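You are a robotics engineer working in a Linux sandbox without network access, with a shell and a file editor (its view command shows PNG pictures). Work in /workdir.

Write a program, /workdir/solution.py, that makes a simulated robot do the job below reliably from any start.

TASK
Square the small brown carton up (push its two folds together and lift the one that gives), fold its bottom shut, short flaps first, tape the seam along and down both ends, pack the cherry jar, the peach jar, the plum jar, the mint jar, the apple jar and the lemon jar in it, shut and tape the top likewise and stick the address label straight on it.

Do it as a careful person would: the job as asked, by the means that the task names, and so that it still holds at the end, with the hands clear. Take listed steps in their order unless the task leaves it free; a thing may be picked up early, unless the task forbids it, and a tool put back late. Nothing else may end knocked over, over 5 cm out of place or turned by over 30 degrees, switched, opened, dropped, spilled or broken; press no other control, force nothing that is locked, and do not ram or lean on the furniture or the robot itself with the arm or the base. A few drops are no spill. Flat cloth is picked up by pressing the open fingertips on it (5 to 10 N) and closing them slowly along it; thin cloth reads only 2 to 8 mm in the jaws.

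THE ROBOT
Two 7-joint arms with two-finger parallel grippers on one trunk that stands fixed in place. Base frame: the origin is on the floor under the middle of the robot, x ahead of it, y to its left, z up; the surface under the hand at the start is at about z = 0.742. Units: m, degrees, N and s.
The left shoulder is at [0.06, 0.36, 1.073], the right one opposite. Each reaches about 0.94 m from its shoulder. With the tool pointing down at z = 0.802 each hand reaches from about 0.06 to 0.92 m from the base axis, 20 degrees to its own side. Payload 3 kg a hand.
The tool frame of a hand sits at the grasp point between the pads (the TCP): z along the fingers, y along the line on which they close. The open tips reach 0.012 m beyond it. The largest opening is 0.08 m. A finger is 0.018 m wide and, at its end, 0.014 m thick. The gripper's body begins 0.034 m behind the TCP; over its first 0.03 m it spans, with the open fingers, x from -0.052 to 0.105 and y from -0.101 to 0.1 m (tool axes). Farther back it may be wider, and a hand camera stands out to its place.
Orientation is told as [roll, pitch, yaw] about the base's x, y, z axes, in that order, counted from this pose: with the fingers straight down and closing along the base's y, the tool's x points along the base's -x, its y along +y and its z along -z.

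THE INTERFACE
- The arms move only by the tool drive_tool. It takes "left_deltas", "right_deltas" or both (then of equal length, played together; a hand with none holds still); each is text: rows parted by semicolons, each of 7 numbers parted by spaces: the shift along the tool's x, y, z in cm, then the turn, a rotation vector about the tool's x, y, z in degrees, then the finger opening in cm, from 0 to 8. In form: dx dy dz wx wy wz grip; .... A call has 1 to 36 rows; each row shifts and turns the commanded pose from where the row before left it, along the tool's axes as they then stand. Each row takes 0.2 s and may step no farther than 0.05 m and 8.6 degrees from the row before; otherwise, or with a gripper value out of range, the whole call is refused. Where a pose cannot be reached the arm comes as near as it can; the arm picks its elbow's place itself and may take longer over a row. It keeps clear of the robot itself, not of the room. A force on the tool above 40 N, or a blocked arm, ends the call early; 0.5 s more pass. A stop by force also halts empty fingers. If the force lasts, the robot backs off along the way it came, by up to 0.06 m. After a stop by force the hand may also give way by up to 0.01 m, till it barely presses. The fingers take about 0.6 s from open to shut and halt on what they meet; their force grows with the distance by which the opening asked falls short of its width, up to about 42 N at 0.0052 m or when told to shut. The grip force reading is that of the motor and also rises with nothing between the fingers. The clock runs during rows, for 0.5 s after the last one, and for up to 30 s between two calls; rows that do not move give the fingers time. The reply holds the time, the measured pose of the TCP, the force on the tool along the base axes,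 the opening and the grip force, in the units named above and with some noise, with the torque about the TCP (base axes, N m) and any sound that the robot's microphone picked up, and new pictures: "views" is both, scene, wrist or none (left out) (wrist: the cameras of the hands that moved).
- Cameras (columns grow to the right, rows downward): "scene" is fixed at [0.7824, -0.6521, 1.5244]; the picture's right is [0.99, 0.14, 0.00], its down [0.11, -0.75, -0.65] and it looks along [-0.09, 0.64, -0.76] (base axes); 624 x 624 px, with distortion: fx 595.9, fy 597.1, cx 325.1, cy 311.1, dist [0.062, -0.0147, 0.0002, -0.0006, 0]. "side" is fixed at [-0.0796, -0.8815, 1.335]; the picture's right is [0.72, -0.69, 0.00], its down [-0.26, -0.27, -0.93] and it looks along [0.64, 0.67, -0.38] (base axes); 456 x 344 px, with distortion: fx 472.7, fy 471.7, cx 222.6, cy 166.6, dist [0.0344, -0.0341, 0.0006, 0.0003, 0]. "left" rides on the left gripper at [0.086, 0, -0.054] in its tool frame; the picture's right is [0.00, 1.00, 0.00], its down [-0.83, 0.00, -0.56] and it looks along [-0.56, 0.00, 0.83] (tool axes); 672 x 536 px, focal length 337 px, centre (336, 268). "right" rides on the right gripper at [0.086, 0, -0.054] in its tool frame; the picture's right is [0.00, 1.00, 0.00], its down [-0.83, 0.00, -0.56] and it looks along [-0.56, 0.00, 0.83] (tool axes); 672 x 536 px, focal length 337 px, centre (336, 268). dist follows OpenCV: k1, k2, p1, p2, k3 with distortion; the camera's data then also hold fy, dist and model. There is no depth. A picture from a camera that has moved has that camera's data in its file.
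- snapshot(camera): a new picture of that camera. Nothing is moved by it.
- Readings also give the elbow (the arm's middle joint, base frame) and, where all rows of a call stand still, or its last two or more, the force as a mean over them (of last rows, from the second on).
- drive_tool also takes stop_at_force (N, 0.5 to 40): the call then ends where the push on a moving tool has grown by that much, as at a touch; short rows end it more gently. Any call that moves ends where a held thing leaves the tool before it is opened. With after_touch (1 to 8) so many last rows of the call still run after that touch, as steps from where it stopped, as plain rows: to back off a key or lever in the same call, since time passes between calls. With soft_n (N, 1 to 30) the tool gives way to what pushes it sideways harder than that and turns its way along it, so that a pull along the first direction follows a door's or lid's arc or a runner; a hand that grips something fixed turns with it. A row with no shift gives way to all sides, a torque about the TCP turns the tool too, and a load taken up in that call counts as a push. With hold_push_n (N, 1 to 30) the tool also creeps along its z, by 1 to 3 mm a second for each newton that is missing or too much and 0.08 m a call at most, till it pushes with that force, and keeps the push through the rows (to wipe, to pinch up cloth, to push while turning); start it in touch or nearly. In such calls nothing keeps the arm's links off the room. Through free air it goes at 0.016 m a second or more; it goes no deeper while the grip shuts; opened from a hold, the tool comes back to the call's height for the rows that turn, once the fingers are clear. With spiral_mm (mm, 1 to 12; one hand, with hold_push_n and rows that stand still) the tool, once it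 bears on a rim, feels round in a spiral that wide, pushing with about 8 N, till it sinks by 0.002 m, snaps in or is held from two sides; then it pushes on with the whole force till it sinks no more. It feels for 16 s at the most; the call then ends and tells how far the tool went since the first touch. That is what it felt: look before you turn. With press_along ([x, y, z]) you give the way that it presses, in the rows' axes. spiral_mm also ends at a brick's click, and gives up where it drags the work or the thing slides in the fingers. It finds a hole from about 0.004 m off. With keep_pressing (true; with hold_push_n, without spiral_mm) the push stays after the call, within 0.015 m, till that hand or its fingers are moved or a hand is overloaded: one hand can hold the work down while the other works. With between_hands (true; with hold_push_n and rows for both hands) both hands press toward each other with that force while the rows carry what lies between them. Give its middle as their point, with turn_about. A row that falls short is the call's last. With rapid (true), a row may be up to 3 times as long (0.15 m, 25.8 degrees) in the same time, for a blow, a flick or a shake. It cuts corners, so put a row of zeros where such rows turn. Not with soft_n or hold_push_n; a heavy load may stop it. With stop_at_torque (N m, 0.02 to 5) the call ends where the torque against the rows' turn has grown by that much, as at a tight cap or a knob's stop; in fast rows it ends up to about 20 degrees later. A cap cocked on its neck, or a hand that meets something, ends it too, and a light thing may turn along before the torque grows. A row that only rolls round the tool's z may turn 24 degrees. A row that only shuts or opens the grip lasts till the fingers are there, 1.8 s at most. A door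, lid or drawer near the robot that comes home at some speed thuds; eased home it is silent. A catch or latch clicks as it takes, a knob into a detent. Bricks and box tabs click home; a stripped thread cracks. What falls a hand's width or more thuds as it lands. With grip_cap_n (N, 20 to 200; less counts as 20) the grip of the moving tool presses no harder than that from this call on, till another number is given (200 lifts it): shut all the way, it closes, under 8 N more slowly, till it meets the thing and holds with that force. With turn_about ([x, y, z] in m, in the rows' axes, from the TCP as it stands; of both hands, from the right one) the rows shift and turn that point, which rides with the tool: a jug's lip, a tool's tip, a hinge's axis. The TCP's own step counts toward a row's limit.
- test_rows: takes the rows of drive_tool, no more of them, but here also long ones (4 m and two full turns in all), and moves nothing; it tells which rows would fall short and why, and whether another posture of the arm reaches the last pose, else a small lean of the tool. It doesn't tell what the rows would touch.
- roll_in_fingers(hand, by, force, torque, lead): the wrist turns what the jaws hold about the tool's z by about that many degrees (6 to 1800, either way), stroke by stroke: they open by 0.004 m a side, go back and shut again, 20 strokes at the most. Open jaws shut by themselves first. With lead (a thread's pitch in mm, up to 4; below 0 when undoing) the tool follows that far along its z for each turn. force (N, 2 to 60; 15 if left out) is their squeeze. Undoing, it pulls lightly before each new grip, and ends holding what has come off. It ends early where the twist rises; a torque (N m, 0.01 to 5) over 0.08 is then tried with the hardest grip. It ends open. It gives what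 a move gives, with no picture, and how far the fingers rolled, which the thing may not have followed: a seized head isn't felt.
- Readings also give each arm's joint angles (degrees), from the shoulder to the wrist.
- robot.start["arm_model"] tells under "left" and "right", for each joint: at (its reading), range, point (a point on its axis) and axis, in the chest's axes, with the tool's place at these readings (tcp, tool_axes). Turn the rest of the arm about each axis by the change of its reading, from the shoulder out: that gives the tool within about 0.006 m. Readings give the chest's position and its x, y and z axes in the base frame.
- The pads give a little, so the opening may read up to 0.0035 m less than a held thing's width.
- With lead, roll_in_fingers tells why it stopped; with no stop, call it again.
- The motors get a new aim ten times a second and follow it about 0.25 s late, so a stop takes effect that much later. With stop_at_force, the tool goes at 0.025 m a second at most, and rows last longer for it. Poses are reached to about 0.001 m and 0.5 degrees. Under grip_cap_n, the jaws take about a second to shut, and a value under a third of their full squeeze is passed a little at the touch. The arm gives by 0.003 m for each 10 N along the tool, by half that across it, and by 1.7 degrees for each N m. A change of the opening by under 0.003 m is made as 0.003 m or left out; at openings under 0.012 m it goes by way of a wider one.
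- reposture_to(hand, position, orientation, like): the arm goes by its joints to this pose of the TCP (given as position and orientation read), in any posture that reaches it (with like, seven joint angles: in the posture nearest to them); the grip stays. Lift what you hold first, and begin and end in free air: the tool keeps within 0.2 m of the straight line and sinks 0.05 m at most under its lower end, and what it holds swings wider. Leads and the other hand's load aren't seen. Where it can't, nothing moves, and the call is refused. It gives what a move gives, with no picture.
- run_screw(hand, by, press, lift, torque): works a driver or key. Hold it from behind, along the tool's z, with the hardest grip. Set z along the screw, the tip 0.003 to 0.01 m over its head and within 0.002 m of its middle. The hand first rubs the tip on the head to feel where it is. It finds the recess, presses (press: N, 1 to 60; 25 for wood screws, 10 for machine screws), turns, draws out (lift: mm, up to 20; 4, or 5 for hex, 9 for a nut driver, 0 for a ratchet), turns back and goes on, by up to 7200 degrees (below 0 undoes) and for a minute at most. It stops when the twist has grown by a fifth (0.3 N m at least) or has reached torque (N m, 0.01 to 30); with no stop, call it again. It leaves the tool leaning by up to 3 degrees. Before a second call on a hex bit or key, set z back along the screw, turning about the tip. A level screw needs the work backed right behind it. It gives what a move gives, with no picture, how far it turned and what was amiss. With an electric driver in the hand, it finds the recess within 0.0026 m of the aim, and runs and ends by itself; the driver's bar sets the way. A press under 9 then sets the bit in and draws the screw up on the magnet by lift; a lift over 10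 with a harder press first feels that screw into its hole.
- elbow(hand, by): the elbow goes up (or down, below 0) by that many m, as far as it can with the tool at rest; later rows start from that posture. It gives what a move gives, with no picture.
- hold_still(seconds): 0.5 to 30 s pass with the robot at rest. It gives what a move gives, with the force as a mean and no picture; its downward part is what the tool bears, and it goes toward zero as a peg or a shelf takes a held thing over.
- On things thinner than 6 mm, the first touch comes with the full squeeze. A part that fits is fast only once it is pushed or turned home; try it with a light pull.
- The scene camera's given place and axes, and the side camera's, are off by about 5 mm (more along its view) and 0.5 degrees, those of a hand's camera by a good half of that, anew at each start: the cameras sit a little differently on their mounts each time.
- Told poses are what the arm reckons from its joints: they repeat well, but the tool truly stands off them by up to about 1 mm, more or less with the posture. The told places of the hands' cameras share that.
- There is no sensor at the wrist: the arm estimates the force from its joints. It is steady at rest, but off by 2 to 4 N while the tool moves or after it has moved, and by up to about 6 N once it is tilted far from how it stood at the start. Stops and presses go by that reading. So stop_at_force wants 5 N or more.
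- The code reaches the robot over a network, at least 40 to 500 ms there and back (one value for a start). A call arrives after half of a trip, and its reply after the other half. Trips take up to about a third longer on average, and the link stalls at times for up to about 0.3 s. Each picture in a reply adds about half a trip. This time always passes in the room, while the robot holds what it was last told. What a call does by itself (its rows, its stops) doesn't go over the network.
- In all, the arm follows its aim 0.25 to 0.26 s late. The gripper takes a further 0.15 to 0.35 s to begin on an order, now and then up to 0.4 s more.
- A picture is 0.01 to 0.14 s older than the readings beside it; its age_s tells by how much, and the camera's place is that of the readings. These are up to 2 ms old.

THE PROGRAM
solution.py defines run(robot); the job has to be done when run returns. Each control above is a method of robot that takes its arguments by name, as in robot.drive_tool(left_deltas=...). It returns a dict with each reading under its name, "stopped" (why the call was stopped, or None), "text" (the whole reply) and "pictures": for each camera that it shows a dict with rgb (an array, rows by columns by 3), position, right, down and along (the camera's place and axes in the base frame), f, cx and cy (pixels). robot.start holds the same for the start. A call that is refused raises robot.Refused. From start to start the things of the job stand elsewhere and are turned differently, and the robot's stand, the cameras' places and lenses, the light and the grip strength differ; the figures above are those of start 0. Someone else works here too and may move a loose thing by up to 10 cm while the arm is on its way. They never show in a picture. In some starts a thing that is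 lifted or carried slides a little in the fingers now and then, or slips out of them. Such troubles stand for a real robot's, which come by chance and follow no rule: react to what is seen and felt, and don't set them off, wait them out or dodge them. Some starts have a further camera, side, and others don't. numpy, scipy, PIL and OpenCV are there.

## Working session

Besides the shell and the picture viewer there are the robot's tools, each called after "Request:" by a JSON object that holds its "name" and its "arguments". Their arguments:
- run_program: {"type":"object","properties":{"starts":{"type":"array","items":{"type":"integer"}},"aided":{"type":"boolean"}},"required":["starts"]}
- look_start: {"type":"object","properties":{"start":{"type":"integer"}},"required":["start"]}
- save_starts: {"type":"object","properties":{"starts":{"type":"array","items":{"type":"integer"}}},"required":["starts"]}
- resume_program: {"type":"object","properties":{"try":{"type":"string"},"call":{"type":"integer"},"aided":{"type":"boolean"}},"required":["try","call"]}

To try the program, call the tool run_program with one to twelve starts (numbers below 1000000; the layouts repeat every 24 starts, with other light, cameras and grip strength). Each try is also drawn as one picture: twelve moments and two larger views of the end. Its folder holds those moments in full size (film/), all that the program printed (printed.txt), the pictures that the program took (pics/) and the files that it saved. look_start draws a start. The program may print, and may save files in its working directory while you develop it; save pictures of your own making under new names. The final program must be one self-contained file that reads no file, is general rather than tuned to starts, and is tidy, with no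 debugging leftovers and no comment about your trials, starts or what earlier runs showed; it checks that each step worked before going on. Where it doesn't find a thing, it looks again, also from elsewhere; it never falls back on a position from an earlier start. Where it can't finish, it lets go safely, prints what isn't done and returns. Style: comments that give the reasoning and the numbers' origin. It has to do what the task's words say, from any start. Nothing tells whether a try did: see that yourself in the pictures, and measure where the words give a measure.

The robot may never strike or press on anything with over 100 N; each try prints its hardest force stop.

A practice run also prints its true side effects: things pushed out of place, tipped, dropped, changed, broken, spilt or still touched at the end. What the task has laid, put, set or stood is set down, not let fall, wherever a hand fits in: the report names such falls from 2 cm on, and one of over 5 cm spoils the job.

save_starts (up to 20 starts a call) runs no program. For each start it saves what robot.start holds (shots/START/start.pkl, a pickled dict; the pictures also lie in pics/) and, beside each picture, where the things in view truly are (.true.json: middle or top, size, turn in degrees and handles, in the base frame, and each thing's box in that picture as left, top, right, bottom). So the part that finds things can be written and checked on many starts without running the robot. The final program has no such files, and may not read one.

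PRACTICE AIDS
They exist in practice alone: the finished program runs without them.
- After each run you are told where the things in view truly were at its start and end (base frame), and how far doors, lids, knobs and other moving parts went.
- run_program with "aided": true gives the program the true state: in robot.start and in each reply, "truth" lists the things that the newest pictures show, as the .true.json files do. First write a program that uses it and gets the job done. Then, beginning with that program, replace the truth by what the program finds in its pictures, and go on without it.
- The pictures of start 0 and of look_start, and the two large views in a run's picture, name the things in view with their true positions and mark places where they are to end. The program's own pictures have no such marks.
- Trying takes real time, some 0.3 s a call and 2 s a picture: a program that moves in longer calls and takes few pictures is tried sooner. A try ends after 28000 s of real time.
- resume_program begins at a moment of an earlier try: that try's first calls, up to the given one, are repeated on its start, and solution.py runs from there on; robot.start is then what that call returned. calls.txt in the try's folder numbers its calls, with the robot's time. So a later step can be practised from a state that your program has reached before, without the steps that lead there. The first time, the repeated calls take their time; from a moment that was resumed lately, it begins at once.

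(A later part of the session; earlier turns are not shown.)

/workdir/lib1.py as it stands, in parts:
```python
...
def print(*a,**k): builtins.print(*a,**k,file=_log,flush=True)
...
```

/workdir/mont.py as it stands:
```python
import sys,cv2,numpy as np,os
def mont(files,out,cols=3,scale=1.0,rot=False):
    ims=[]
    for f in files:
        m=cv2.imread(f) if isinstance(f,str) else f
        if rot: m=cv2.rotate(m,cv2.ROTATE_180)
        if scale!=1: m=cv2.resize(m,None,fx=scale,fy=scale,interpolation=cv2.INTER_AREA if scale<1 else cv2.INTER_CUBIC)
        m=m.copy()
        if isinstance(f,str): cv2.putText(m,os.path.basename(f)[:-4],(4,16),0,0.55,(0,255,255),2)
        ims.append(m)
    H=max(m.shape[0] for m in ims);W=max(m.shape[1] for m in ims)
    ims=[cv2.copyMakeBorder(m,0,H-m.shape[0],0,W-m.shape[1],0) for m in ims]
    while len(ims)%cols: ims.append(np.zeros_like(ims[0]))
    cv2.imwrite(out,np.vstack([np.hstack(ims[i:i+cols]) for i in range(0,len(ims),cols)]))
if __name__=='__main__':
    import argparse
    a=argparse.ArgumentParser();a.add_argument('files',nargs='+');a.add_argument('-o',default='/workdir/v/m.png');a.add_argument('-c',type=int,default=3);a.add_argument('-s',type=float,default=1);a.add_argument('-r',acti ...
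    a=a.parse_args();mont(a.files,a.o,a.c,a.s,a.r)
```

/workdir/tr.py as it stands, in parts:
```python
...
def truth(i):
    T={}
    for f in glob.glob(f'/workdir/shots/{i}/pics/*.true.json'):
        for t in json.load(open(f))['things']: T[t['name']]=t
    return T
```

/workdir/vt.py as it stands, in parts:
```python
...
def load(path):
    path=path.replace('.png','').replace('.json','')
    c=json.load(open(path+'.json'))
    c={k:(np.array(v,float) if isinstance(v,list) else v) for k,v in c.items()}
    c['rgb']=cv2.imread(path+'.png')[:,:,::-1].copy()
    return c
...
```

Request:
{"name": "run_program", "arguments": {"starts": [24,25,26,27,28,29,30,31,32,33,34,35], "aided": true}}

```text
start 24: the program ran to its end; ended at 7 s after 6 calls; force stops 0; side effects: none; picture: runs/051_start24/film.png
truly, at the start (base frame, m): small brown carton middle [0.71, 0.045, 0.744], turned -90.0 degrees; cherry jar middle [0.645, 0.215, 0.77], turned -105.0 degrees; small brown carton inside top [0.67, 0.045, 0.82], turned -90.0 degrees; peach jar middle [0.736, 0.18, 0.77], turned -87.0 degrees; plum jar middle [0.809, 0.215, 0.77], turned -91.0 degrees; mint jar middle [0.636, -0.4, 0.77], turned -87.0 degrees; apple jar middle [0.667, -0.257, 0.77], turned -166.0 degrees; lemon jar middle [0.897, -0.303, 0.77], turned -11.0 degrees; address label middle [0.76, -0.395, 0.817], turned -90.0 degrees; small brown carton left bottom flap middle [0.63, 0.075, 0.75], turned to 0.0 degrees (shut 90.0, open 0.0); small brown carton right bottom flap middle [0.63, -0.135, 0.746], turned to -0.0 degrees (shut 90.0, open 0.0); small brown carton front bottom flap middle [0.626, 0.045, 0.744], turned to 0.0 degrees (shut 90.0, open 0.0); small brown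 carton back bottom flap middle [0.626, -0.105, 0.753], turned to 0.0 degrees (shut 90.0, open 0.0); small brown carton left wall middle [0.71, 0.075, 0.75], turned to 2.0 degrees (shut 90.0, open 0.0); small brown carton right wall middle [0.71, -0.136, 0.746], turned to 2.0 degrees (shut 90.0, open 0.0); small brown carton back wall middle [0.71, -0.105, 0.753], turned to 178.0 degrees (shut 90.0, open 0.0)
truly, at the end (base frame, m): small brown carton middle [0.71, 0.045, 0.744], turned -90.0 degrees; cherry jar middle [0.645, 0.215, 0.77], turned -105.0 degrees; small brown carton inside top [0.67, 0.045, 0.82], turned -90.0 degrees; peach jar middle [0.736, 0.18, 0.77], turned -87.0 degrees; plum jar middle [0.809, 0.215, 0.77], turned -91.0 degrees; mint jar middle [0.636, -0.4, 0.77], turned -87.0 degrees; apple jar middle [0.667, -0.257, 0.77], turned -166.0 degrees; lemon jar middle [0.897, -0.303, 0.77], turned -11.0 degrees; address label middle [0.76, -0.395, 0.817], turned -90.0 degrees; label feeder middle [0.786, -0.395, 0.779], turned -90.0 degrees; red tape gun middle [0.759, 0.349, 0.771], turned 10.0 degrees; small brown carton left wall middle [0.71, 0.075, 0.75], turned to 2.0 degrees (shut 90.0, open 0.0); small brown carton left bottom flap middle [0.63, 0.075, 0.75], turned to 0.0 degrees (shut 90.0, open 0.0); small brown carton left top flap middle [0.79, 0.075, 0.75], turned to 0.0 degrees (shut 90.0, open 0.0); small brown carton right wall middle [0.71, -0.136, 0.746], turned to 2.0 degrees (shut 90.0, open 0.0); small brown carton front bottom flap middle [0.626, 0.045, 0.744], turned to 0.0 degrees (shut 90.0, open 0.0)
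truly, parts that move: small brown carton left bottom flap turns from 90 (shut) to 0 (open) degrees: 0 at the start, 0 to 0 on the way, 0 at the end; small brown carton right bottom flap turns from 90 (shut) to 0 (open) degrees: -0 at the start, -0 to -0 on the way, -0 at the end; small brown carton front bottom flap turns from 90 (shut) to 0 (open) degrees: 0 at the start, 0 to 0 on the way, 0 at the end; small brown carton back bottom flap turns from 90 (shut) to 0 (open) degrees: 0 at the start, 0 to 0 on the way, 0 at the end; small brown carton left wall turns from 90 (shut) to 0 (open) degrees: 2 at the start, 2 to 2 on the way, 2 at the end; small brown carton right wall turns from 90 (shut) to 0 (open) degrees: 2 at the start, 2 to 2 on the way, 2 at the end; small brown carton back wall turns from 90 (shut) to 0 (open) degrees: 178 at the start, 178 to 178 on the way, 178 at the end; small brown carton left top flap turns from 90 (shut) to 0 (open) degrees: 0 at the start, 0 to 0 on the way, 0 at the end

start 25: the program ran to its end; ended at 6 s after 6 calls; force stops 0; side effects: none; picture: runs/051_start25/film.png
truly, at the start (base frame, m): small brown carton middle [0.642, 0.169, 0.744], turned -77.0 degrees; cherry jar middle [0.625, 0.363, 0.77], turned -122.0 degrees; small brown carton inside top [0.603, 0.16, 0.82], turned -77.0 degrees; peach jar middle [0.72, 0.382, 0.77], turned -5.0 degrees; plum jar middle [0.796, 0.363, 0.77], turned 80.0 degrees; mint jar middle [0.663, -0.207, 0.77], turned -48.0 degrees; apple jar middle [0.765, -0.108, 0.77], turned 106.0 degrees; lemon jar middle [0.9, -0.147, 0.77], turned 32.0 degrees; address label middle [0.76, -0.245, 0.817], turned -90.0 degrees; small brown carton back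 bottom flap middle [0.595, 0.004, 0.753], turned to 0.0 degrees (shut 90.0, open 0.0); small brown carton left bottom flap middle [0.557, 0.18, 0.75], turned to 0.0 degrees (shut 90.0, open 0.0); small brown carton back wall middle [0.676, 0.023, 0.753], turned to 178.0 degrees (shut 90.0, open 0.0); label feeder middle [0.786, -0.245, 0.779], turned -90.0 degrees; small brown carton front bottom flap middle [0.56, 0.15, 0.744], turned to 0.0 degrees (shut 90.0, open 0.0); small brown carton left wall middle [0.635, 0.199, 0.75], turned to 2.0 degrees (shut 90.0, open 0.0); small brown carton back top flap middle [0.758, 0.043, 0.753], turned to 0.0 degrees (shut 90.0, open 0.0)
truly, at the end (base frame, m): small brown carton middle [0.642, 0.169, 0.744], turned -77.0 degrees; cherry jar middle [0.625, 0.363, 0.77], turned -122.0 degrees; small brown carton inside top [0.603, 0.16, 0.82], turned -77.0 degrees; peach jar middle [0.72, 0.382, 0.77], turned -5.0 degrees; plum jar middle [0.796, 0.363, 0.77], turned 80.0 degrees; mint jar middle [0.663, -0.207, 0.77], turned -48.0 degrees; apple jar middle [0.765, -0.108, 0.77], turned 106.0 degrees; lemon jar middle [0.9, -0.147, 0.77], turned 32.0 degrees; address label middle [0.76, -0.245, 0.817], turned -90.0 degrees; label feeder middle [0.786, -0.245, 0.779], turned -90.0 degrees; small brown carton left top flap middle [0.713, 0.217, 0.75], turned to 0.0 degrees (shut 90.0, open 0.0); small brown carton left wall middle [0.635, 0.199, 0.75], turned to 2.0 degrees (shut 90.0, open 0.0); small brown carton front top flap middle [0.723, 0.189, 0.744], turned to 0.0 degrees (shut 90.0, open 0.0); small brown carton right wall middle [0.683, -0.006, 0.746], turned to 2.0 degrees (shut 90.0, open 0.0); small brown carton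 right bottom flap middle [0.606, -0.024, 0.746], turned to -0.0 degrees (shut 90.0, open 0.0); red tape gun middle [0.802, 0.512, 0.771], turned 8.0 degrees
truly, parts that move: small brown carton back bottom flap turns from 90 (shut) to 0 (open) degrees: 0 at the start, 0 to 0 on the way, 0 at the end; small brown carton left bottom flap turns from 90 (shut) to 0 (open) degrees: 0 at the start, 0 to 0 on the way, 0 at the end; small brown carton back wall turns from 90 (shut) to 0 (open) degrees: 178 at the start, 178 to 178 on the way, 178 at the end; small brown carton front bottom flap turns from 90 (shut) to 0 (open) degrees: 0 at the start, 0 to 0 on the way, 0 at the end; small brown carton left wall turns from 90 (shut) to 0 (open) degrees: 2 at the start, 2 to 2 on the way, 2 at the end; small brown carton back top flap turns from 90 (shut) to 0 (open) degrees: 0 at the start, 0 to 0 on the way, 0 at the end; small brown carton left top flap turns from 90 (shut) to 0 (open) degrees: 0 at the start, 0 to 0 on the way, 0 at the end; small brown carton front top flap turns from 90 (shut) to 0 (open) degrees: 0 at the start, 0 to 0 on the way, 0 at the end

start 26: the program ran to its end; ended at 6 s after 6 calls; force stops 0; side effects: none; picture: runs/051_start26/film.png
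truly, at the start (base frame, m): small brown carton middle [0.644, 0.108, 0.744], turned -89.0 degrees; cherry jar middle [0.597, 0.316, 0.77], turned 15.0 degrees; small brown carton inside top [0.604, 0.107, 0.82], turned -89.0 degrees; peach jar middle [0.686, 0.281, 0.77], turned -89.0 degrees; plum jar middle [0.786, 0.285, 0.77], turned -80.0 degrees; mint jar middle [0.66, -0.287, 0.77], turned -102.0 degrees; apple jar middle [0.563, -0.225, 0.77], turned 66.0 degrees; lemon jar middle [0.804, -0.217, 0.77], turned -120.0 degrees; address label middle [0.769, -0.335, 0.817], turned -98.0 degrees; label feeder middle [0.795, -0.339, 0.779], turned -98.0 degrees; small brown carton left wall middle [0.643, 0.138, 0.75], turned to 2.0 degrees (shut 90.0, open 0.0); small brown carton left bottom flap middle [0.563, 0.136, 0.75], turned to 0.0 degrees (shut 90.0, open 0.0); small brown carton front bottom flap middle [0.56, 0.106, 0.744], turned to 0.0 degrees (shut 90.0, open 0.0); small brown carton right wall middle [0.647, -0.073, 0.746], turned to 2.0 degrees (shut 90.0, open 0.0); small brown carton right bottom flap middle [0.567, -0.074, 0.746], turned to -0.0 degrees (shut 90.0, open 0.0); small brown carton left top flap middle [0.723, 0.139, 0.75], turned to 0.0 degrees (shut 90.0, open 0.0)
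truly, at the end (base frame, m): small brown carton middle [0.644, 0.108, 0.744], turned -89.0 degrees; cherry jar middle [0.597, 0.316, 0.77], turned 15.0 degrees; small brown carton inside top [0.604, 0.107, 0.82], turned -89.0 degrees; peach jar middle [0.686, 0.281, 0.77], turned -89.0 degrees; plum jar middle [0.786, 0.285, 0.77], turned -80.0 degrees; mint jar middle [0.66, -0.287, 0.77], turned -102.0 degrees; apple jar middle [0.563, -0.225, 0.77], turned 66.0 degrees; lemon jar middle [0.804, -0.217, 0.77], turned -120.0 degrees; address label middle [0.769, -0.335, 0.817], turned -98.0 degrees; label feeder middle [0.795, -0.339, 0.779], turned -98.0 degrees; small brown carton left top flap middle [0.723, 0.139, 0.75], turned to 0.0 degrees (shut 90.0, open 0.0); small brown carton left wall middle [0.643, 0.138, 0.75], turned to 2.0 degrees (shut 90.0, open 0.0); small brown carton front top flap middle [0.728, 0.109, 0.744], turned to 0.0 degrees (shut 90.0, open 0.0); small brown carton right top flap middle [0.727, -0.071, 0.746], turned to -0.0 degrees (shut 90.0, open 0.0); small brown carton right wall middle [0.647, -0.073, 0.746], turned to 2.0 degrees (shut 90.0, open 0.0); red tape gun middle [0.81, 0.437, 0.771], turned 1.0 degrees
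truly, parts that move: small brown carton left wall turns from 90 (shut) to 0 (open) degrees: 2 at the start, 2 to 2 on the way, 2 at the end; small brown carton left bottom flap turns from 90 (shut) to 0 (open) degrees: 0 at the start, 0 to 0 on the way, 0 at the end; small brown carton front bottom flap turns from 90 (shut) to 0 (open) degrees: 0 at the start, 0 to 0 on the way, 0 at the end; small brown carton right wall turns from 90 (shut) to 0 (open) degrees: 2 at the start, 2 to 2 on the way, 2 at the end; small brown carton right bottom flap turns from 90 (shut) to 0 (open) degrees: -0 at the start, -0 to -0 on the way, -0 at the end; small brown carton left top flap turns from 90 (shut) to 0 (open) degrees: 0 at the start, 0 to 0 on the way, 0 at the end; small brown carton front top flap turns from 90 (shut) to 0 (open) degrees: 0 at the start, 0 to 0 on the way, 0 at the end; small brown carton right top flap turns from 90 (shut) to 0 (open) degrees: -0 at the start, -0 to -0 on the way, -0 at the end

start 27: the program ran to its end; ended at 8 s after 6 calls; force stops 0; side effects: none; picture: runs/051_start27/film.png
truly, at the start (base frame, m): small brown carton middle [0.699, 0.082, 0.744], turned -97.0 degrees; cherry jar middle [0.6, 0.291, 0.77], turned -119.0 degrees; small brown carton inside top [0.659, 0.087, 0.82], turned -97.0 degrees; peach jar middle [0.722, 0.243, 0.77], turned -94.0 degrees; plum jar middle [0.849, 0.288, 0.77], turned -115.0 degrees; mint jar middle [0.641, -0.232, 0.77], turned 66.0 degrees; apple jar middle [0.932, -0.306, 0.77], turned -37.0 degrees; lemon jar middle [0.775, -0.238, 0.77], turned 177.0 degrees; address label middle [0.731, -0.343, 0.817], turned -95.0 degrees; small brown carton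 left bottom flap middle [0.623, 0.122, 0.75], turned to 0.0 degrees (shut 90.0, open 0.0); small brown carton left wall middle [0.703, 0.112, 0.75], turned to 2.0 degrees (shut 90.0, open 0.0); small brown carton front bottom flap middle [0.616, 0.093, 0.744], turned to 0.0 degrees (shut 90.0, open 0.0); small brown carton left top flap middle [0.782, 0.102, 0.75], turned to 0.0 degrees (shut 90.0, open 0.0); label feeder middle [0.757, -0.346, 0.779], turned -95.0 degrees; small brown carton front top flap middle [0.782, 0.071, 0.744], turned to 0.0 degrees (shut 90.0, open 0.0); small brown carton right wall middle [0.676, -0.097, 0.746], turned to 2.0 degrees (shut 90.0, open 0.0)
truly, at the end (base frame, m): small brown carton middle [0.699, 0.082, 0.744], turned -97.0 degrees; cherry jar middle [0.6, 0.291, 0.77], turned -119.0 degrees; small brown carton inside top [0.659, 0.087, 0.82], turned -97.0 degrees; peach jar middle [0.722, 0.243, 0.77], turned -94.0 degrees; plum jar middle [0.849, 0.288, 0.77], turned -115.0 degrees; mint jar middle [0.641, -0.232, 0.77], turned 66.0 degrees; apple jar middle [0.932, -0.306, 0.77], turned -37.0 degrees; lemon jar middle [0.775, -0.238, 0.77], turned 177.0 degrees; address label middle [0.731, -0.343, 0.817], turned -95.0 degrees; label feeder middle [0.757, -0.346, 0.779], turned -95.0 degrees; small brown carton left wall middle [0.703, 0.112, 0.75], turned to 2.0 degrees (shut 90.0, open 0.0); small brown carton left bottom flap middle [0.623, 0.122, 0.75], turned to 0.0 degrees (shut 90.0, open 0.0); small brown carton left top flap middle [0.782, 0.102, 0.75], turned to 0.0 degrees (shut 90.0, open 0.0); small brown carton right top flap middle [0.755, -0.107, 0.746], turned to -0.0 degrees (shut 90.0, open 0.0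); small brown carton right wall middle [0.676, -0.097, 0.746], turned to 2.0 degrees (shut 90.0, open 0.0); small brown carton front bottom flap middle [0.616, 0.093, 0.744], turned to 0.0 degrees (shut 90.0, open 0.0)
truly, parts that move: small brown carton left bottom flap turns from 90 (shut) to 0 (open) degrees: 0 at the start, 0 to 0 on the way, 0 at the end; small brown carton left wall turns from 90 (shut) to 0 (open) degrees: 2 at the start, 2 to 2 on the way, 2 at the end; small brown carton front bottom flap turns from 90 (shut) to 0 (open) degrees: 0 at the start, 0 to 0 on the way, 0 at the end; small brown carton left top flap turns from 90 (shut) to 0 (open) degrees: 0 at the start, 0 to 0 on the way, 0 at the end; small brown carton front top flap turns from 90 (shut) to 0 (open) degrees: 0 at the start, 0 to 0 on the way, 0 at the end; small brown carton right wall turns from 90 (shut) to 0 (open) degrees: 2 at the start, 2 to 2 on the way, 2 at the end; small brown carton right top flap turns from 90 (shut) to 0 (open) degrees: -0 at the start, -0 to -0 on the way, -0 at the end; small brown carton back wall turns from 90 (shut) to 0 (open) degrees: 178 at the start, 178 to 178 on the way, 178 at the end

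start 28: the program ran to its end; ended at 6 s after 6 calls; force stops 0; side effects: none; picture: runs/051_start28/film.png
truly, at the start (base frame, m): small brown carton middle [0.721, 0.116, 0.744], turned -90.0 degrees; cherry jar middle [0.621, 0.315, 0.77], turned 120.0 degrees; small brown carton inside top [0.682, 0.116, 0.82], turned -90.0 degrees; peach jar middle [0.725, 0.323, 0.77], turned -114.0 degrees; plum jar middle [0.802, 0.328, 0.77], turned -101.0 degrees; mint jar middle [0.758, -0.18, 0.77], turned -51.0 degrees; apple jar middle [0.653, -0.295, 0.77], turned 51.0 degrees; lemon jar middle [0.601, -0.168, 0.77], turned -74.0 degrees; address label middle [0.873, -0.242, 0.817], turned -92.0 degrees; small brown carton left bottom flap middle [0.641, 0.145, 0.75], turned to 0.0 degrees (shut 90.0, open 0.0); small brown carton front bottom flap middle [0.638, 0.115, 0.744], turned to 0.0 degrees (shut 90.0, open 0.0); small brown carton left wall middle [0.721, 0.146, 0.75], turned to 2.0 degrees (shut 90.0, open 0.0); small brown carton left top flap middle [0.801, 0.147, 0.75], turned to 0.0 degrees (shut 90.0, open 0.0); small brown carton right bottom flap middle [0.643, -0.065, 0.746], turned to -0.0 degrees (shut 90.0, open 0.0); small brown carton front top flap middle [0.805, 0.116, 0.744], turned to 0.0 degrees (shut 90.0, open 0.0); small brown carton back bottom flap middle [0.639, -0.035, 0.753], turned to 0.0 degrees (shut 90.0, open 0.0)
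truly, at the end (base frame, m): small brown carton middle [0.721, 0.116, 0.744], turned -90.0 degrees; cherry jar middle [0.621, 0.315, 0.77], turned 120.0 degrees; small brown carton inside top [0.682, 0.116, 0.82], turned -90.0 degrees; peach jar middle [0.725, 0.323, 0.77], turned -114.0 degrees; plum jar middle [0.802, 0.328, 0.77], turned -101.0 degrees; mint jar middle [0.758, -0.18, 0.77], turned -51.0 degrees; apple jar middle [0.653, -0.295, 0.77], turned 51.0 degrees; lemon jar middle [0.601, -0.168, 0.77], turned -74.0 degrees; address label middle [0.873, -0.242, 0.817], turned -92.0 degrees; small brown carton left wall middle [0.721, 0.146, 0.75], turned to 2.0 degrees (shut 90.0, open 0.0); small brown carton left bottom flap middle [0.641, 0.145, 0.75], turned to 0.0 degrees (shut 90.0, open 0.0); label feeder middle [0.899, -0.242, 0.779], turned -92.0 degrees; small brown carton left top flap middle [0.801, 0.147, 0.75], turned to 0.0 degrees (shut 90.0, open 0.0); small brown carton right wall middle [0.723, -0.064, 0.746], turned to 2.0 degrees (shut 90.0, open 0.0); small brown carton right bottom flap middle [0.643, -0.065, 0.746], turned to -0.0 degrees (shut 90.0, open 0.0); small brown carton front bottom flap middle [0.638, 0.115, 0.744], turned to 0.0 degrees (shut 90.0, open 0.0)
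truly, parts that move: small brown carton left bottom flap turns from 90 (shut) to 0 (open) degrees: 0 at the start, 0 to 0 on the way, 0 at the end; small brown carton front bottom flap turns from 90 (shut) to 0 (open) degrees: 0 at the start, 0 to 0 on the way, 0 at the end; small brown carton left wall turns from 90 (shut) to 0 (open) degrees: 2 at the start, 2 to 2 on the way, 2 at the end; small brown carton left top flap turns from 90 (shut) to 0 (open) degrees: 0 at the start, 0 to 0 on the way, 0 at the end; small brown carton right bottom flap turns from 90 (shut) to 0 (open) degrees: -0 at the start, -0 to -0 on the way, -0 at the end; small brown carton front top flap turns from 90 (shut) to 0 (open) degrees: 0 at the start, 0 to 0 on the way, 0 at the end; small brown carton back bottom flap turns from 90 (shut) to 0 (open) degrees: 0 at the start, 0 to 0 on the way, 0 at the end; small brown carton right wall turns from 90 (shut) to 0 (open) degrees: 2 at the start, 2 to 2 on the way, 2 at the end

start 29: the program ran to its end; ended at 7 s after 6 calls; force stops 0; side effects: none; picture: runs/051_start29/film.png
truly, at the start (base frame, m): small brown carton middle [0.67, 0.028, 0.744], turned -77.0 degrees; cherry jar middle [0.714, 0.182, 0.77], turned 10.0 degrees; small brown carton inside top [0.632, 0.019, 0.82], turned -77.0 degrees; peach jar middle [0.63, 0.229, 0.77], turned 66.0 degrees; plum jar middle [0.86, 0.209, 0.77], turned -73.0 degrees; mint jar middle [0.627, -0.344, 0.77], turned -48.0 degrees; apple jar middle [0.711, -0.26, 0.77], turned -56.0 degrees; lemon jar middle [0.79, -0.292, 0.77], turned -173.0 degrees; address label middle [0.783, -0.393, 0.817], turned -91.0 degrees; small brown carton right bottom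 flap middle [0.632, -0.165, 0.746], turned to -0.0 degrees (shut 90.0, open 0.0); small brown carton back bottom flap middle [0.621, -0.137, 0.753], turned to 0.0 degrees (shut 90.0, open 0.0); small brown carton left bottom flap middle [0.586, 0.04, 0.75], turned to 0.0 degrees (shut 90.0, open 0.0); small brown carton right wall middle [0.71, -0.148, 0.746], turned to 2.0 degrees (shut 90.0, open 0.0); small brown carton back wall middle [0.703, -0.118, 0.753], turned to 178.0 degrees (shut 90.0, open 0.0); small brown carton left wall middle [0.664, 0.057, 0.75], turned to 2.0 degrees (shut 90.0, open 0.0); small brown carton front bottom flap middle [0.588, 0.01, 0.744], turned to 0.0 degrees (shut 90.0, open 0.0)
truly, at the end (base frame, m): small brown carton middle [0.67, 0.028, 0.744], turned -77.0 degrees; cherry jar middle [0.714, 0.182, 0.77], turned 10.0 degrees; small brown carton inside top [0.632, 0.019, 0.82], turned -77.0 degrees; peach jar middle [0.63, 0.229, 0.77], turned 66.0 degrees; plum jar middle [0.86, 0.209, 0.77], turned -73.0 degrees; mint jar middle [0.627, -0.344, 0.77], turned -48.0 degrees; apple jar middle [0.711, -0.26, 0.77], turned -56.0 degrees; lemon jar middle [0.79, -0.292, 0.77], turned -173.0 degrees; address label middle [0.783, -0.393, 0.817], turned -91.0 degrees; label feeder middle [0.809, -0.394, 0.779], turned -91.0 degrees; small brown carton left top flap middle [0.742, 0.075, 0.75], turned to 0.0 degrees (shut 90.0, open 0.0); small brown carton left wall middle [0.664, 0.057, 0.75], turned to 2.0 degrees (shut 90.0, open 0.0); small brown carton front top flap middle [0.752, 0.046, 0.744], turned to 0.0 degrees (shut 90.0, open 0.0); small brown carton right bottom flap middle [0.632, -0.165, 0.746], turned to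 -0.0 degrees (shut 90.0, open 0.0); small brown carton right wall middle [0.71, -0.148, 0.746], turned to 2.0 degrees (shut 90.0, open 0.0); small brown carton left bottom flap middle [0.586, 0.04, 0.75], turned to 0.0 degrees (shut 90.0, open 0.0)
truly, parts that move: small brown carton right bottom flap turns from 90 (shut) to 0 (open) degrees: -0 at the start, -0 to -0 on the way, -0 at the end; small brown carton back bottom flap turns from 90 (shut) to 0 (open) degrees: 0 at the start, 0 to 0 on the way, 0 at the end; small brown carton left bottom flap turns from 90 (shut) to 0 (open) degrees: 0 at the start, 0 to 0 on the way, 0 at the end; small brown carton right wall turns from 90 (shut) to 0 (open) degrees: 2 at the start, 2 to 2 on the way, 2 at the end; small brown carton back wall turns from 90 (shut) to 0 (open) degrees: 178 at the start, 178 to 178 on the way, 178 at the end; small brown carton left wall turns from 90 (shut) to 0 (open) degrees: 2 at the start, 2 to 2 on the way, 2 at the end; small brown carton front bottom flap turns from 90 (shut) to 0 (open) degrees: 0 at the start, 0 to 0 on the way, 0 at the end; small brown carton left top flap turns from 90 (shut) to 0 (open) degrees: 0 at the start, 0 to 0 on the way, 0 at the end

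start 30: the program ran to its end; ended at 6 s after 6 calls; force stops 0; side effects: none; picture: runs/051_start30/film.png
truly, at the start (base frame, m): small brown carton middle [0.641, 0.176, 0.744], turned -75.0 degrees; cherry jar middle [0.636, 0.385, 0.77], turned -150.0 degrees; small brown carton inside top [0.603, 0.166, 0.82], turned -75.0 degrees; peach jar middle [0.712, 0.369, 0.77], turned 165.0 degrees; plum jar middle [0.844, 0.391, 0.77], turned -76.0 degrees; mint jar middle [0.88, -0.159, 0.77], turned 85.0 degrees; apple jar middle [0.773, -0.122, 0.77], turned -103.0 degrees; lemon jar middle [0.632, -0.213, 0.77], turned -64.0 degrees; address label middle [0.737, -0.235, 0.817], turned -83.0 degrees; small brown carton left bottom flap middle [0.556, 0.185, 0.75], turned to 0.0 degrees (shut 90.0, open 0.0); small brown carton right bottom flap middle [0.61, -0.018, 0.746], turned to -0.0 degrees (shut 90.0, open 0.0); small brown carton left wall middle [0.633, 0.205, 0.75], turned to 2.0 degrees (shut 90.0, open 0.0); small brown carton front bottom flap middle [0.56, 0.155, 0.744], turned to 0.0 degrees (shut 90.0, open 0.0); small brown carton back bottom flap middle [0.598, 0.01, 0.753], turned to 0.0 degrees (shut 90.0, open 0.0); label feeder middle [0.762, -0.232, 0.779], turned -83.0 degrees; small brown carton right wall middle [0.687, 0.002, 0.746], turned to 2.0 degrees (shut 90.0, open 0.0)
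truly, at the end (base frame, m): small brown carton middle [0.641, 0.176, 0.744], turned -75.0 degrees; cherry jar middle [0.636, 0.385, 0.77], turned -150.0 degrees; small brown carton inside top [0.603, 0.166, 0.82], turned -75.0 degrees; peach jar middle [0.712, 0.369, 0.77], turned 165.0 degrees; plum jar middle [0.844, 0.391, 0.77], turned -76.0 degrees; mint jar middle [0.88, -0.159, 0.77], turned 85.0 degrees; apple jar middle [0.773, -0.122, 0.77], turned -103.0 degrees; lemon jar middle [0.632, -0.213, 0.77], turned -64.0 degrees; address label middle [0.737, -0.235, 0.817], turned -83.0 degrees; label feeder middle [0.762, -0.232, 0.779], turned -83.0 degrees; small brown carton left top flap middle [0.71, 0.226, 0.75], turned to 0.0 degrees (shut 90.0, open 0.0); small brown carton left wall middle [0.633, 0.205, 0.75], turned to 2.0 degrees (shut 90.0, open 0.0); small brown carton front top flap middle [0.722, 0.198, 0.744], turned to 0.0 degrees (shut 90.0, open 0.0); small brown carton right wall middle [0.687, 0.002, 0.746], turned to 2.0 degrees (shut 90.0, open 0.0); small brown carton right bottom flap middle [0.61, -0.018, 0.746], turned to -0.0 degrees (shut 90.0, open 0.0); red tape gun middle [0.77, 0.548, 0.771], turned 9.0 degrees
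truly, parts that move: small brown carton left bottom flap turns from 90 (shut) to 0 (open) degrees: 0 at the start, 0 to 0 on the way, 0 at the end; small brown carton right bottom flap turns from 90 (shut) to 0 (open) degrees: -0 at the start, -0 to -0 on the way, -0 at the end; small brown carton left wall turns from 90 (shut) to 0 (open) degrees: 2 at the start, 2 to 2 on the way, 2 at the end; small brown carton front bottom flap turns from 90 (shut) to 0 (open) degrees: 0 at the start, 0 to 0 on the way, 0 at the end; small brown carton back bottom flap turns from 90 (shut) to 0 (open) degrees: 0 at the start, 0 to 0 on the way, 0 at the end; small brown carton right wall turns from 90 (shut) to 0 (open) degrees: 2 at the start, 2 to 2 on the way, 2 at the end; small brown carton left top flap turns from 90 (shut) to 0 (open) degrees: 0 at the start, 0 to 0 on the way, 0 at the end; small brown carton front top flap turns from 90 (shut) to 0 (open) degrees: 0 at the start, 0 to 0 on the way, 0 at the end

start 31: the program ran to its end; ended at 5 s after 6 calls; force stops 0; side effects: none; picture: runs/051_start31/film.png
truly, at the start (base frame, m): small brown carton middle [0.744, 0.189, 0.744], turned -99.0 degrees; cherry jar middle [0.65, 0.376, 0.77], turned -99.0 degrees; small brown carton inside top [0.705, 0.195, 0.82], turned -99.0 degrees; peach jar middle [0.728, 0.356, 0.77], turned -123.0 degrees; plum jar middle [0.819, 0.377, 0.77], turned 93.0 degrees; mint jar middle [0.9, -0.191, 0.77], turned 174.0 degrees; apple jar middle [0.666, -0.093, 0.77], turned -64.0 degrees; lemon jar middle [0.687, -0.247, 0.77], turned 103.0 degrees; address label middle [0.767, -0.25, 0.817], turned -87.0 degrees; label feeder middle [0.793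, -0.249, 0.779], turned -87.0 degrees; small brown carton left bottom flap middle [0.67, 0.231, 0.75], turned to 0.0 degrees (shut 90.0, open 0.0); small brown carton front bottom flap middle [0.661, 0.202, 0.744], turned to 0.0 degrees (shut 90.0, open 0.0); small brown carton right wall middle [0.715, 0.011, 0.746], turned to 2.0 degrees (shut 90.0, open 0.0); small brown carton left wall middle [0.749, 0.219, 0.75], turned to 2.0 degrees (shut 90.0, open 0.0); small brown carton right bottom flap middle [0.636, 0.024, 0.746], turned to -0.0 degrees (shut 90.0, open 0.0); small brown carton back wall middle [0.72, 0.041, 0.753], turned to 178.0 degrees (shut 90.0, open 0.0)
truly, at the end (base frame, m): small brown carton middle [0.744, 0.189, 0.744], turned -99.0 degrees; cherry jar middle [0.65, 0.376, 0.77], turned -99.0 degrees; small brown carton inside top [0.705, 0.195, 0.82], turned -99.0 degrees; peach jar middle [0.728, 0.356, 0.77], turned -123.0 degrees; plum jar middle [0.819, 0.377, 0.77], turned 93.0 degrees; mint jar middle [0.9, -0.191, 0.77], turned 174.0 degrees; apple jar middle [0.666, -0.093, 0.77], turned -64.0 degrees; lemon jar middle [0.687, -0.247, 0.77], turned 103.0 degrees; address label middle [0.767, -0.25, 0.817], turned -87.0 degrees; label feeder middle [0.793, -0.249, 0.779], turned -87.0 degrees; small brown carton left bottom flap middle [0.67, 0.231, 0.75], turned to 0.0 degrees (shut 90.0, open 0.0); small brown carton left wall middle [0.749, 0.219, 0.75], turned to 2.0 degrees (shut 90.0, open 0.0); small brown carton front bottom flap middle [0.661, 0.202, 0.744], turned to 0.0 degrees (shut 90.0, open 0.0); small brown carton right wall middle [0.715, 0.011, 0.746], turned to 2.0 degrees (shut 90.0, open 0.0); red tape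 gun middle [0.827, 0.499, 0.771], turned 2.0 degrees; small brown carton right top flap middle [0.794, -0.002, 0.746], turned to -0.0 degrees (shut 90.0, open 0.0)
truly, parts that move: small brown carton left bottom flap turns from 90 (shut) to 0 (open) degrees: 0 at the start, 0 to 0 on the way, 0 at the end; small brown carton front bottom flap turns from 90 (shut) to 0 (open) degrees: 0 at the start, 0 to 0 on the way, 0 at the end; small brown carton right wall turns from 90 (shut) to 0 (open) degrees: 2 at the start, 2 to 2 on the way, 2 at the end; small brown carton left wall turns from 90 (shut) to 0 (open) degrees: 2 at the start, 2 to 2 on the way, 2 at the end; small brown carton right bottom flap turns from 90 (shut) to 0 (open) degrees: -0 at the start, -0 to -0 on the way, -0 at the end; small brown carton back wall turns from 90 (shut) to 0 (open) degrees: 178 at the start, 178 to 178 on the way, 178 at the end; small brown carton right top flap turns from 90 (shut) to 0 (open) degrees: -0 at the start, -0 to -0 on the way, -0 at the end

start 32: the program ran to its end; ended at 5 s after 6 calls; force stops 0; side effects: none; picture: runs/051_start32/film.png
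truly, at the start (base frame, m): small brown carton middle [0.67, 0.1, 0.744], turned -91.0 degrees; cherry jar middle [0.638, 0.264, 0.77], turned -98.0 degrees; small brown carton inside top [0.63, 0.101, 0.82], turned -91.0 degrees; peach jar middle [0.716, 0.28, 0.77], turned -7.0 degrees; plum jar middle [0.801, 0.249, 0.77], turned -87.0 degrees; mint jar middle [0.634, -0.266, 0.77], turned -154.0 degrees; apple jar middle [0.747, -0.244, 0.77], turned -178.0 degrees; lemon jar middle [0.819, -0.215, 0.77], turned 10.0 degrees; address label middle [0.76, -0.345, 0.817], turned -90.0 degrees; small brown carton left bottom flap middle [0.59, 0.131, 0.75], turned to 0.0 degrees (shut 90.0, open 0.0); small brown carton left wall middle [0.67, 0.13, 0.75], turned to 2.0 degrees (shut 90.0, open 0.0); small brown carton front bottom flap middle [0.586, 0.101, 0.744], turned to 0.0 degrees (shut 90.0, open 0.0); small brown carton right bottom flap middle [0.588, -0.079, 0.746], turned to -0.0 degrees (shut 90.0, open 0.0); small brown carton right wall middle [0.668, -0.08, 0.746], turned to 2.0 degrees (shut 90.0, open 0.0); label feeder middle [0.786, -0.345, 0.779], turned -90.0 degrees; small brown carton back bottom flap middle [0.584, -0.049, 0.753], turned to 0.0 degrees (shut 90.0, open 0.0)
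truly, at the end (base frame, m): small brown carton middle [0.67, 0.1, 0.744], turned -91.0 degrees; cherry jar middle [0.638, 0.264, 0.77], turned -98.0 degrees; small brown carton inside top [0.63, 0.101, 0.82], turned -91.0 degrees; peach jar middle [0.716, 0.28, 0.77], turned -7.0 degrees; plum jar middle [0.801, 0.249, 0.77], turned -87.0 degrees; mint jar middle [0.634, -0.266, 0.77], turned -154.0 degrees; apple jar middle [0.747, -0.244, 0.77], turned -178.0 degrees; lemon jar middle [0.819, -0.215, 0.77], turned 10.0 degrees; address label middle [0.76, -0.345, 0.817], turned -90.0 degrees; label feeder middle [0.786, -0.345, 0.779], turned -90.0 degrees; small brown carton left wall middle [0.67, 0.13, 0.75], turned to 2.0 degrees (shut 90.0, open 0.0); small brown carton left top flap middle [0.75, 0.129, 0.75], turned to 0.0 degrees (shut 90.0, open 0.0); small brown carton left bottom flap middle [0.59, 0.131, 0.75], turned to 0.0 degrees (shut 90.0, open 0.0); red tape gun middle [0.787, 0.43, 0.771], turned 19.0 degrees; small brown carton right wall middle [0.668, -0.08, 0.746], turned to 2.0 degrees (shut 90.0, open 0.0); small brown carton front top flap middle [0.754, 0.099, 0.744], turned to 0.0 degrees (shut 90.0, open 0.0)
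truly, parts that move: small brown carton left bottom flap turns from 90 (shut) to 0 (open) degrees: 0 at the start, 0 to 0 on the way, 0 at the end; small brown carton left wall turns from 90 (shut) to 0 (open) degrees: 2 at the start, 2 to 2 on the way, 2 at the end; small brown carton front bottom flap turns from 90 (shut) to 0 (open) degrees: 0 at the start, 0 to 0 on the way, 0 at the end; small brown carton right bottom flap turns from 90 (shut) to 0 (open) degrees: -0 at the start, -0 to -0 on the way, -0 at the end; small brown carton right wall turns from 90 (shut) to 0 (open) degrees: 2 at the start, 2 to 2 on the way, 2 at the end; small brown carton back bottom flap turns from 90 (shut) to 0 (open) degrees: 0 at the start, 0 to 0 on the way, 0 at the end; small brown carton left top flap turns from 90 (shut) to 0 (open) degrees: 0 at the start, 0 to 0 on the way, 0 at the end; small brown carton front top flap turns from 90 (shut) to 0 (open) degrees: 0 at the start, 0 to 0 on the way, 0 at the end

start 33: the program ran to its end; ended at 7 s after 6 calls; force stops 0; side effects: none; picture: runs/051_start33/film.png
truly, at the start (base frame, m): small brown carton middle [0.648, 0.099, 0.744], turned -93.0 degrees; cherry jar middle [0.59, 0.268, 0.77], turned -58.0 degrees; small brown carton inside top [0.608, 0.101, 0.82], turned -93.0 degrees; peach jar middle [0.663, 0.275, 0.77], turned -178.0 degrees; plum jar middle [0.792, 0.257, 0.77], turned -112.0 degrees; mint jar middle [0.653, -0.222, 0.77], turned 56.0 degrees; apple jar middle [0.621, -0.304, 0.77], turned -119.0 degrees; lemon jar middle [0.728, -0.206, 0.77], turned 11.0 degrees; address label middle [0.754, -0.35, 0.817], turned -89.0 degrees; small brown carton right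 wall middle [0.639, -0.081, 0.746], turned to 2.0 degrees (shut 90.0, open 0.0); small brown carton right bottom flap middle [0.56, -0.077, 0.746], turned to -0.0 degrees (shut 90.0, open 0.0); small brown carton back wall middle [0.641, -0.05, 0.753], turned to 178.0 degrees (shut 90.0, open 0.0); small brown carton back bottom flap middle [0.557, -0.046, 0.753], turned to 0.0 degrees (shut 90.0, open 0.0); small brown carton right top flap middle [0.719, -0.084, 0.746], turned to -0.0 degrees (shut 90.0, open 0.0); label feeder middle [0.78, -0.349, 0.779], turned -89.0 degrees; small brown carton back top flap middle [0.725, -0.054, 0.753], turned to 0.0 degrees (shut 90.0, open 0.0)
truly, at the end (base frame, m): small brown carton middle [0.648, 0.099, 0.744], turned -93.0 degrees; cherry jar middle [0.59, 0.268, 0.77], turned -58.0 degrees; small brown carton inside top [0.608, 0.101, 0.82], turned -93.0 degrees; peach jar middle [0.663, 0.275, 0.77], turned -178.0 degrees; plum jar middle [0.792, 0.257, 0.77], turned -112.0 degrees; mint jar middle [0.653, -0.222, 0.77], turned 56.0 degrees; apple jar middle [0.621, -0.304, 0.77], turned -119.0 degrees; lemon jar middle [0.728, -0.206, 0.77], turned 11.0 degrees; address label middle [0.754, -0.35, 0.817], turned -89.0 degrees; label feeder middle [0.78, -0.349, 0.779], turned -89.0 degrees; small brown carton left top flap middle [0.729, 0.126, 0.75], turned to 0.0 degrees (shut 90.0, open 0.0); small brown carton left wall middle [0.649, 0.13, 0.75], turned to 2.0 degrees (shut 90.0, open 0.0); small brown carton front top flap middle [0.732, 0.096, 0.744], turned to 0.0 degrees (shut 90.0, open 0.0); small brown carton left bottom flap middle [0.57, 0.133, 0.75], turned to 0.0 degrees (shut 90.0, open 0.0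); small brown carton front bottom flap middle [0.564, 0.103, 0.744], turned to 0.0 degrees (shut 90.0, open 0.0); red tape gun middle [0.761, 0.434, 0.771], turned 2.0 degrees
truly, parts that move: small brown carton right wall turns from 90 (shut) to 0 (open) degrees: 2 at the start, 2 to 2 on the way, 2 at the end; small brown carton right bottom flap turns from 90 (shut) to 0 (open) degrees: -0 at the start, -0 to -0 on the way, -0 at the end; small brown carton back wall turns from 90 (shut) to 0 (open) degrees: 178 at the start, 178 to 178 on the way, 178 at the end; small brown carton back bottom flap turns from 90 (shut) to 0 (open) degrees: 0 at the start, 0 to 0 on the way, 0 at the end; small brown carton right top flap turns from 90 (shut) to 0 (open) degrees: -0 at the start, -0 to -0 on the way, -0 at the end; small brown carton back top flap turns from 90 (shut) to 0 (open) degrees: 0 at the start, 0 to 0 on the way, 0 at the end; small brown carton left wall turns from 90 (shut) to 0 (open) degrees: 2 at the start, 2 to 2 on the way, 2 at the end; small brown carton left top flap turns from 90 (shut) to 0 (open) degrees: 0 at the start, 0 to 0 on the way, 0 at the end

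start 34: the program ran to its end; ended at 6 s after 6 calls; force stops 0; side effects: none; picture: runs/051_start34/film.png
truly, at the start (base frame, m): small brown carton middle [0.66, 0.186, 0.744], turned -74.0 degrees; cherry jar middle [0.614, 0.364, 0.77], turned -24.0 degrees; small brown carton inside top [0.621, 0.175, 0.82], turned -74.0 degrees; peach jar middle [0.691, 0.346, 0.77], turned -88.0 degrees; plum jar middle [0.783, 0.357, 0.77], turned 14.0 degrees; mint jar middle [0.609, -0.12, 0.77], turned -52.0 degrees; apple jar middle [0.671, -0.212, 0.77], turned 102.0 degrees; lemon jar middle [0.767, -0.119, 0.77], turned 71.0 degrees; address label middle [0.872, -0.216, 0.817], turned -63.0 degrees; small brown carton left wall middle [0.651, 0.215, 0.75], turned to 2.0 degrees (shut 90.0, open 0.0); small brown carton left bottom flap middle [0.574, 0.193, 0.75], turned to 0.0 degrees (shut 90.0, open 0.0); small brown carton left top flap middle [0.728, 0.237, 0.75], turned to 0.0 degrees (shut 90.0, open 0.0); small brown carton front bottom flap middle [0.579, 0.163, 0.744], turned to 0.0 degrees (shut 90.0, open 0.0); small brown carton right bottom flap middle [0.632, -0.009, 0.746], turned to -0.0 degrees (shut 90.0, open 0.0); small brown carton front top flap middle [0.74, 0.209, 0.744], turned to 0.0 degrees (shut 90.0, open 0.0); small brown carton back bottom flap middle [0.62, 0.019, 0.753], turned to 0.0 degrees (shut 90.0, open 0.0)
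truly, at the end (base frame, m): small brown carton middle [0.66, 0.186, 0.744], turned -74.0 degrees; cherry jar middle [0.614, 0.364, 0.77], turned -24.0 degrees; small brown carton inside top [0.621, 0.175, 0.82], turned -74.0 degrees; peach jar middle [0.691, 0.346, 0.77], turned -88.0 degrees; plum jar middle [0.783, 0.357, 0.77], turned 14.0 degrees; mint jar middle [0.609, -0.12, 0.77], turned -52.0 degrees; apple jar middle [0.671, -0.212, 0.77], turned 102.0 degrees; lemon jar middle [0.767, -0.119, 0.77], turned 71.0 degrees; address label middle [0.872, -0.216, 0.817], turned -63.0 degrees; red tape gun middle [0.738, 0.487, 0.771], turned 2.0 degrees; small brown carton left top flap middle [0.728, 0.237, 0.75], turned to 0.0 degrees (shut 90.0, open 0.0); small brown carton left wall middle [0.651, 0.215, 0.75], turned to 2.0 degrees (shut 90.0, open 0.0); label feeder middle [0.895, -0.204, 0.779], turned -63.0 degrees; small brown carton front top flap middle [0.74, 0.209, 0.744], turned to 0.0 degrees (shut 90.0, open 0.0); small brown carton right bottom flap middle [0.632, -0.009, 0.746], turned to -0.0 degrees (shut 90.0, open 0.0); small brown carton right wall middle [0.709, 0.013, 0.746], turned to 2.0 degrees (shut 90.0, open 0.0)
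truly, parts that move: small brown carton left wall turns from 90 (shut) to 0 (open) degrees: 2 at the start, 2 to 2 on the way, 2 at the end; small brown carton left bottom flap turns from 90 (shut) to 0 (open) degrees: 0 at the start, 0 to 0 on the way, 0 at the end; small brown carton left top flap turns from 90 (shut) to 0 (open) degrees: 0 at the start, 0 to 0 on the way, 0 at the end; small brown carton front bottom flap turns from 90 (shut) to 0 (open) degrees: 0 at the start, 0 to 0 on the way, 0 at the end; small brown carton right bottom flap turns from 90 (shut) to 0 (open) degrees: -0 at the start, -0 to -0 on the way, -0 at the end; small brown carton front top flap turns from 90 (shut) to 0 (open) degrees: 0 at the start, 0 to 0 on the way, 0 at the end; small brown carton back bottom flap turns from 90 (shut) to 0 (open) degrees: 0 at the start, 0 to 0 on the way, 0 at the end; small brown carton right wall turns from 90 (shut) to 0 (open) degrees: 2 at the start, 2 to 2 on the way, 2 at the end

start 35: the program ran to its end; ended at 8 s after 6 calls; force stops 0; side effects: none; picture: runs/051_start35/film.png
truly, at the start (base frame, m): small brown carton middle [0.71, 0.195, 0.744], turned -90.0 degrees; cherry jar middle [0.626, 0.359, 0.77], turned -3.0 degrees; small brown carton inside top [0.67, 0.195, 0.82], turned -90.0 degrees; peach jar middle [0.705, 0.349, 0.77], turned -135.0 degrees; plum jar middle [0.828, 0.361, 0.77], turned 126.0 degrees; mint jar middle [0.587, -0.128, 0.77], turned -178.0 degrees; apple jar middle [0.792, -0.093, 0.77], turned -66.0 degrees; lemon jar middle [0.622, -0.194, 0.77], turned -3.0 degrees; address label middle [0.76, -0.245, 0.817], turned -90.0 degrees; label feeder middle [0.786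, -0.245, 0.779], turned -90.0 degrees; small brown carton right bottom flap middle [0.63, 0.015, 0.746], turned to -0.0 degrees (shut 90.0, open 0.0); small brown carton right wall middle [0.71, 0.014, 0.746], turned to 2.0 degrees (shut 90.0, open 0.0); small brown carton back bottom flap middle [0.626, 0.045, 0.753], turned to 0.0 degrees (shut 90.0, open 0.0); small brown carton back wall middle [0.71, 0.045, 0.753], turned to 178.0 degrees (shut 90.0, open 0.0); small brown carton left bottom flap middle [0.63, 0.225, 0.75], turned to 0.0 degrees (shut 90.0, open 0.0); small brown carton right top flap middle [0.79, 0.015, 0.746], turned to -0.0 degrees (shut 90.0, open 0.0)
truly, at the end (base frame, m): small brown carton middle [0.71, 0.195, 0.744], turned -90.0 degrees; cherry jar middle [0.626, 0.359, 0.77], turned -3.0 degrees; small brown carton inside top [0.67, 0.195, 0.82], turned -90.0 degrees; peach jar middle [0.705, 0.349, 0.77], turned -135.0 degrees; plum jar middle [0.828, 0.361, 0.77], turned 126.0 degrees; mint jar middle [0.587, -0.128, 0.77], turned -178.0 degrees; apple jar middle [0.792, -0.093, 0.77], turned -66.0 degrees; lemon jar middle [0.622, -0.194, 0.77], turned -3.0 degrees; address label middle [0.76, -0.245, 0.817], turned -90.0 degrees; label feeder middle [0.786, -0.245, 0.779], turned -90.0 degrees; small brown carton left wall middle [0.71, 0.225, 0.75], turned to 2.0 degrees (shut 90.0, open 0.0); small brown carton left bottom flap middle [0.63, 0.225, 0.75], turned to 0.0 degrees (shut 90.0, open 0.0); small brown carton left top flap middle [0.79, 0.225, 0.75], turned to 0.0 degrees (shut 90.0, open 0.0); small brown carton front bottom flap middle [0.626, 0.195, 0.744], turned to 0.0 degrees (shut 90.0, open 0.0); red tape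 gun middle [0.759, 0.499, 0.771], turned 10.0 degrees; small brown carton front top flap middle [0.794, 0.195, 0.744], turned to 0.0 degrees (shut 90.0, open 0.0)
truly, parts that move: small brown carton right bottom flap turns from 90 (shut) to 0 (open) degrees: -0 at the start, -0 to -0 on the way, -0 at the end; small brown carton right wall turns from 90 (shut) to 0 (open) degrees: 2 at the start, 2 to 2 on the way, 2 at the end; small brown carton back bottom flap turns from 90 (shut) to 0 (open) degrees: 0 at the start, 0 to 0 on the way, 0 at the end; small brown carton back wall turns from 90 (shut) to 0 (open) degrees: 178 at the start, 178 to 178 on the way, 178 at the end; small brown carton left bottom flap turns from 90 (shut) to 0 (open) degrees: 0 at the start, 0 to 0 on the way, 0 at the end; small brown carton right top flap turns from 90 (shut) to 0 (open) degrees: -0 at the start, -0 to -0 on the way, -0 at the end; small brown carton left wall turns from 90 (shut) to 0 (open) degrees: 2 at the start, 2 to 2 on the way, 2 at the end; small brown carton front bottom flap turns from 90 (shut) to 0 (open) degrees: 0 at the start, 0 to 0 on the way, 0 at the end
```

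```bash
ls /workdir/runs | tail -12; ls /workdir/runs/*start24 /workdir/runs/*start24/pics
```

```text
051_start24
051_start25
051_start26
051_start27
051_start28
051_start29
051_start30
051_start31
051_start32
051_start33
051_start34
051_start35
/workdir/runs/051_start24:
calls.txt
film
film.png
log.txt
pics
printed.txt
solution.py
truth.pkl

/workdir/runs/051_start24/pics:
000_left.json
000_left.png
000_right.json
000_right.png
000_scene.json
000_scene.png
000_side.json
000_side.png
002_left.json
002_left.png
003_right.json
003_right.png
006_left.json
006_left.png
007_right.json
007_right.png
```

```bash
cd /workdir
python3 mont.py runs/051_start27/pics/00[2367]_*.png runs/051_start34/pics/00[2367]_*.png -c 4 -s 0.7 -r; python3 -c "
import pickle
T=pickle.load(open('runs/051_start24/truth.pkl','rb')); print(T['red tape gun'],T['cherry jar'],T['address label'])"
```

```text
{'name': 'red tape gun', 'centre': [0.759, 0.349, 0.771], 'size': [0.307, 0.125, 0.058], 'yaw': 10.0, 'tilt': 0, 'foot_top_z': [0.742, 0.8], 'handles': [[0.67, 0.315, 0.771]]} {'name': 'cherry jar', 'centre': [0.645, 0.215, 0.77], 'size': [0.046, 0.046, 0.056], 'yaw': -105.0, 'tilt': 0, 'foot_top_z': [0.742, 0.798]} {'name': 'address label', 'centre': [0.76, -0.395, 0.817], 'size': [0.076, 0.114, 0.0], 'yaw': -90.0, 'tilt': 0, 'foot_top_z': [0.816, 0.818]}
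```

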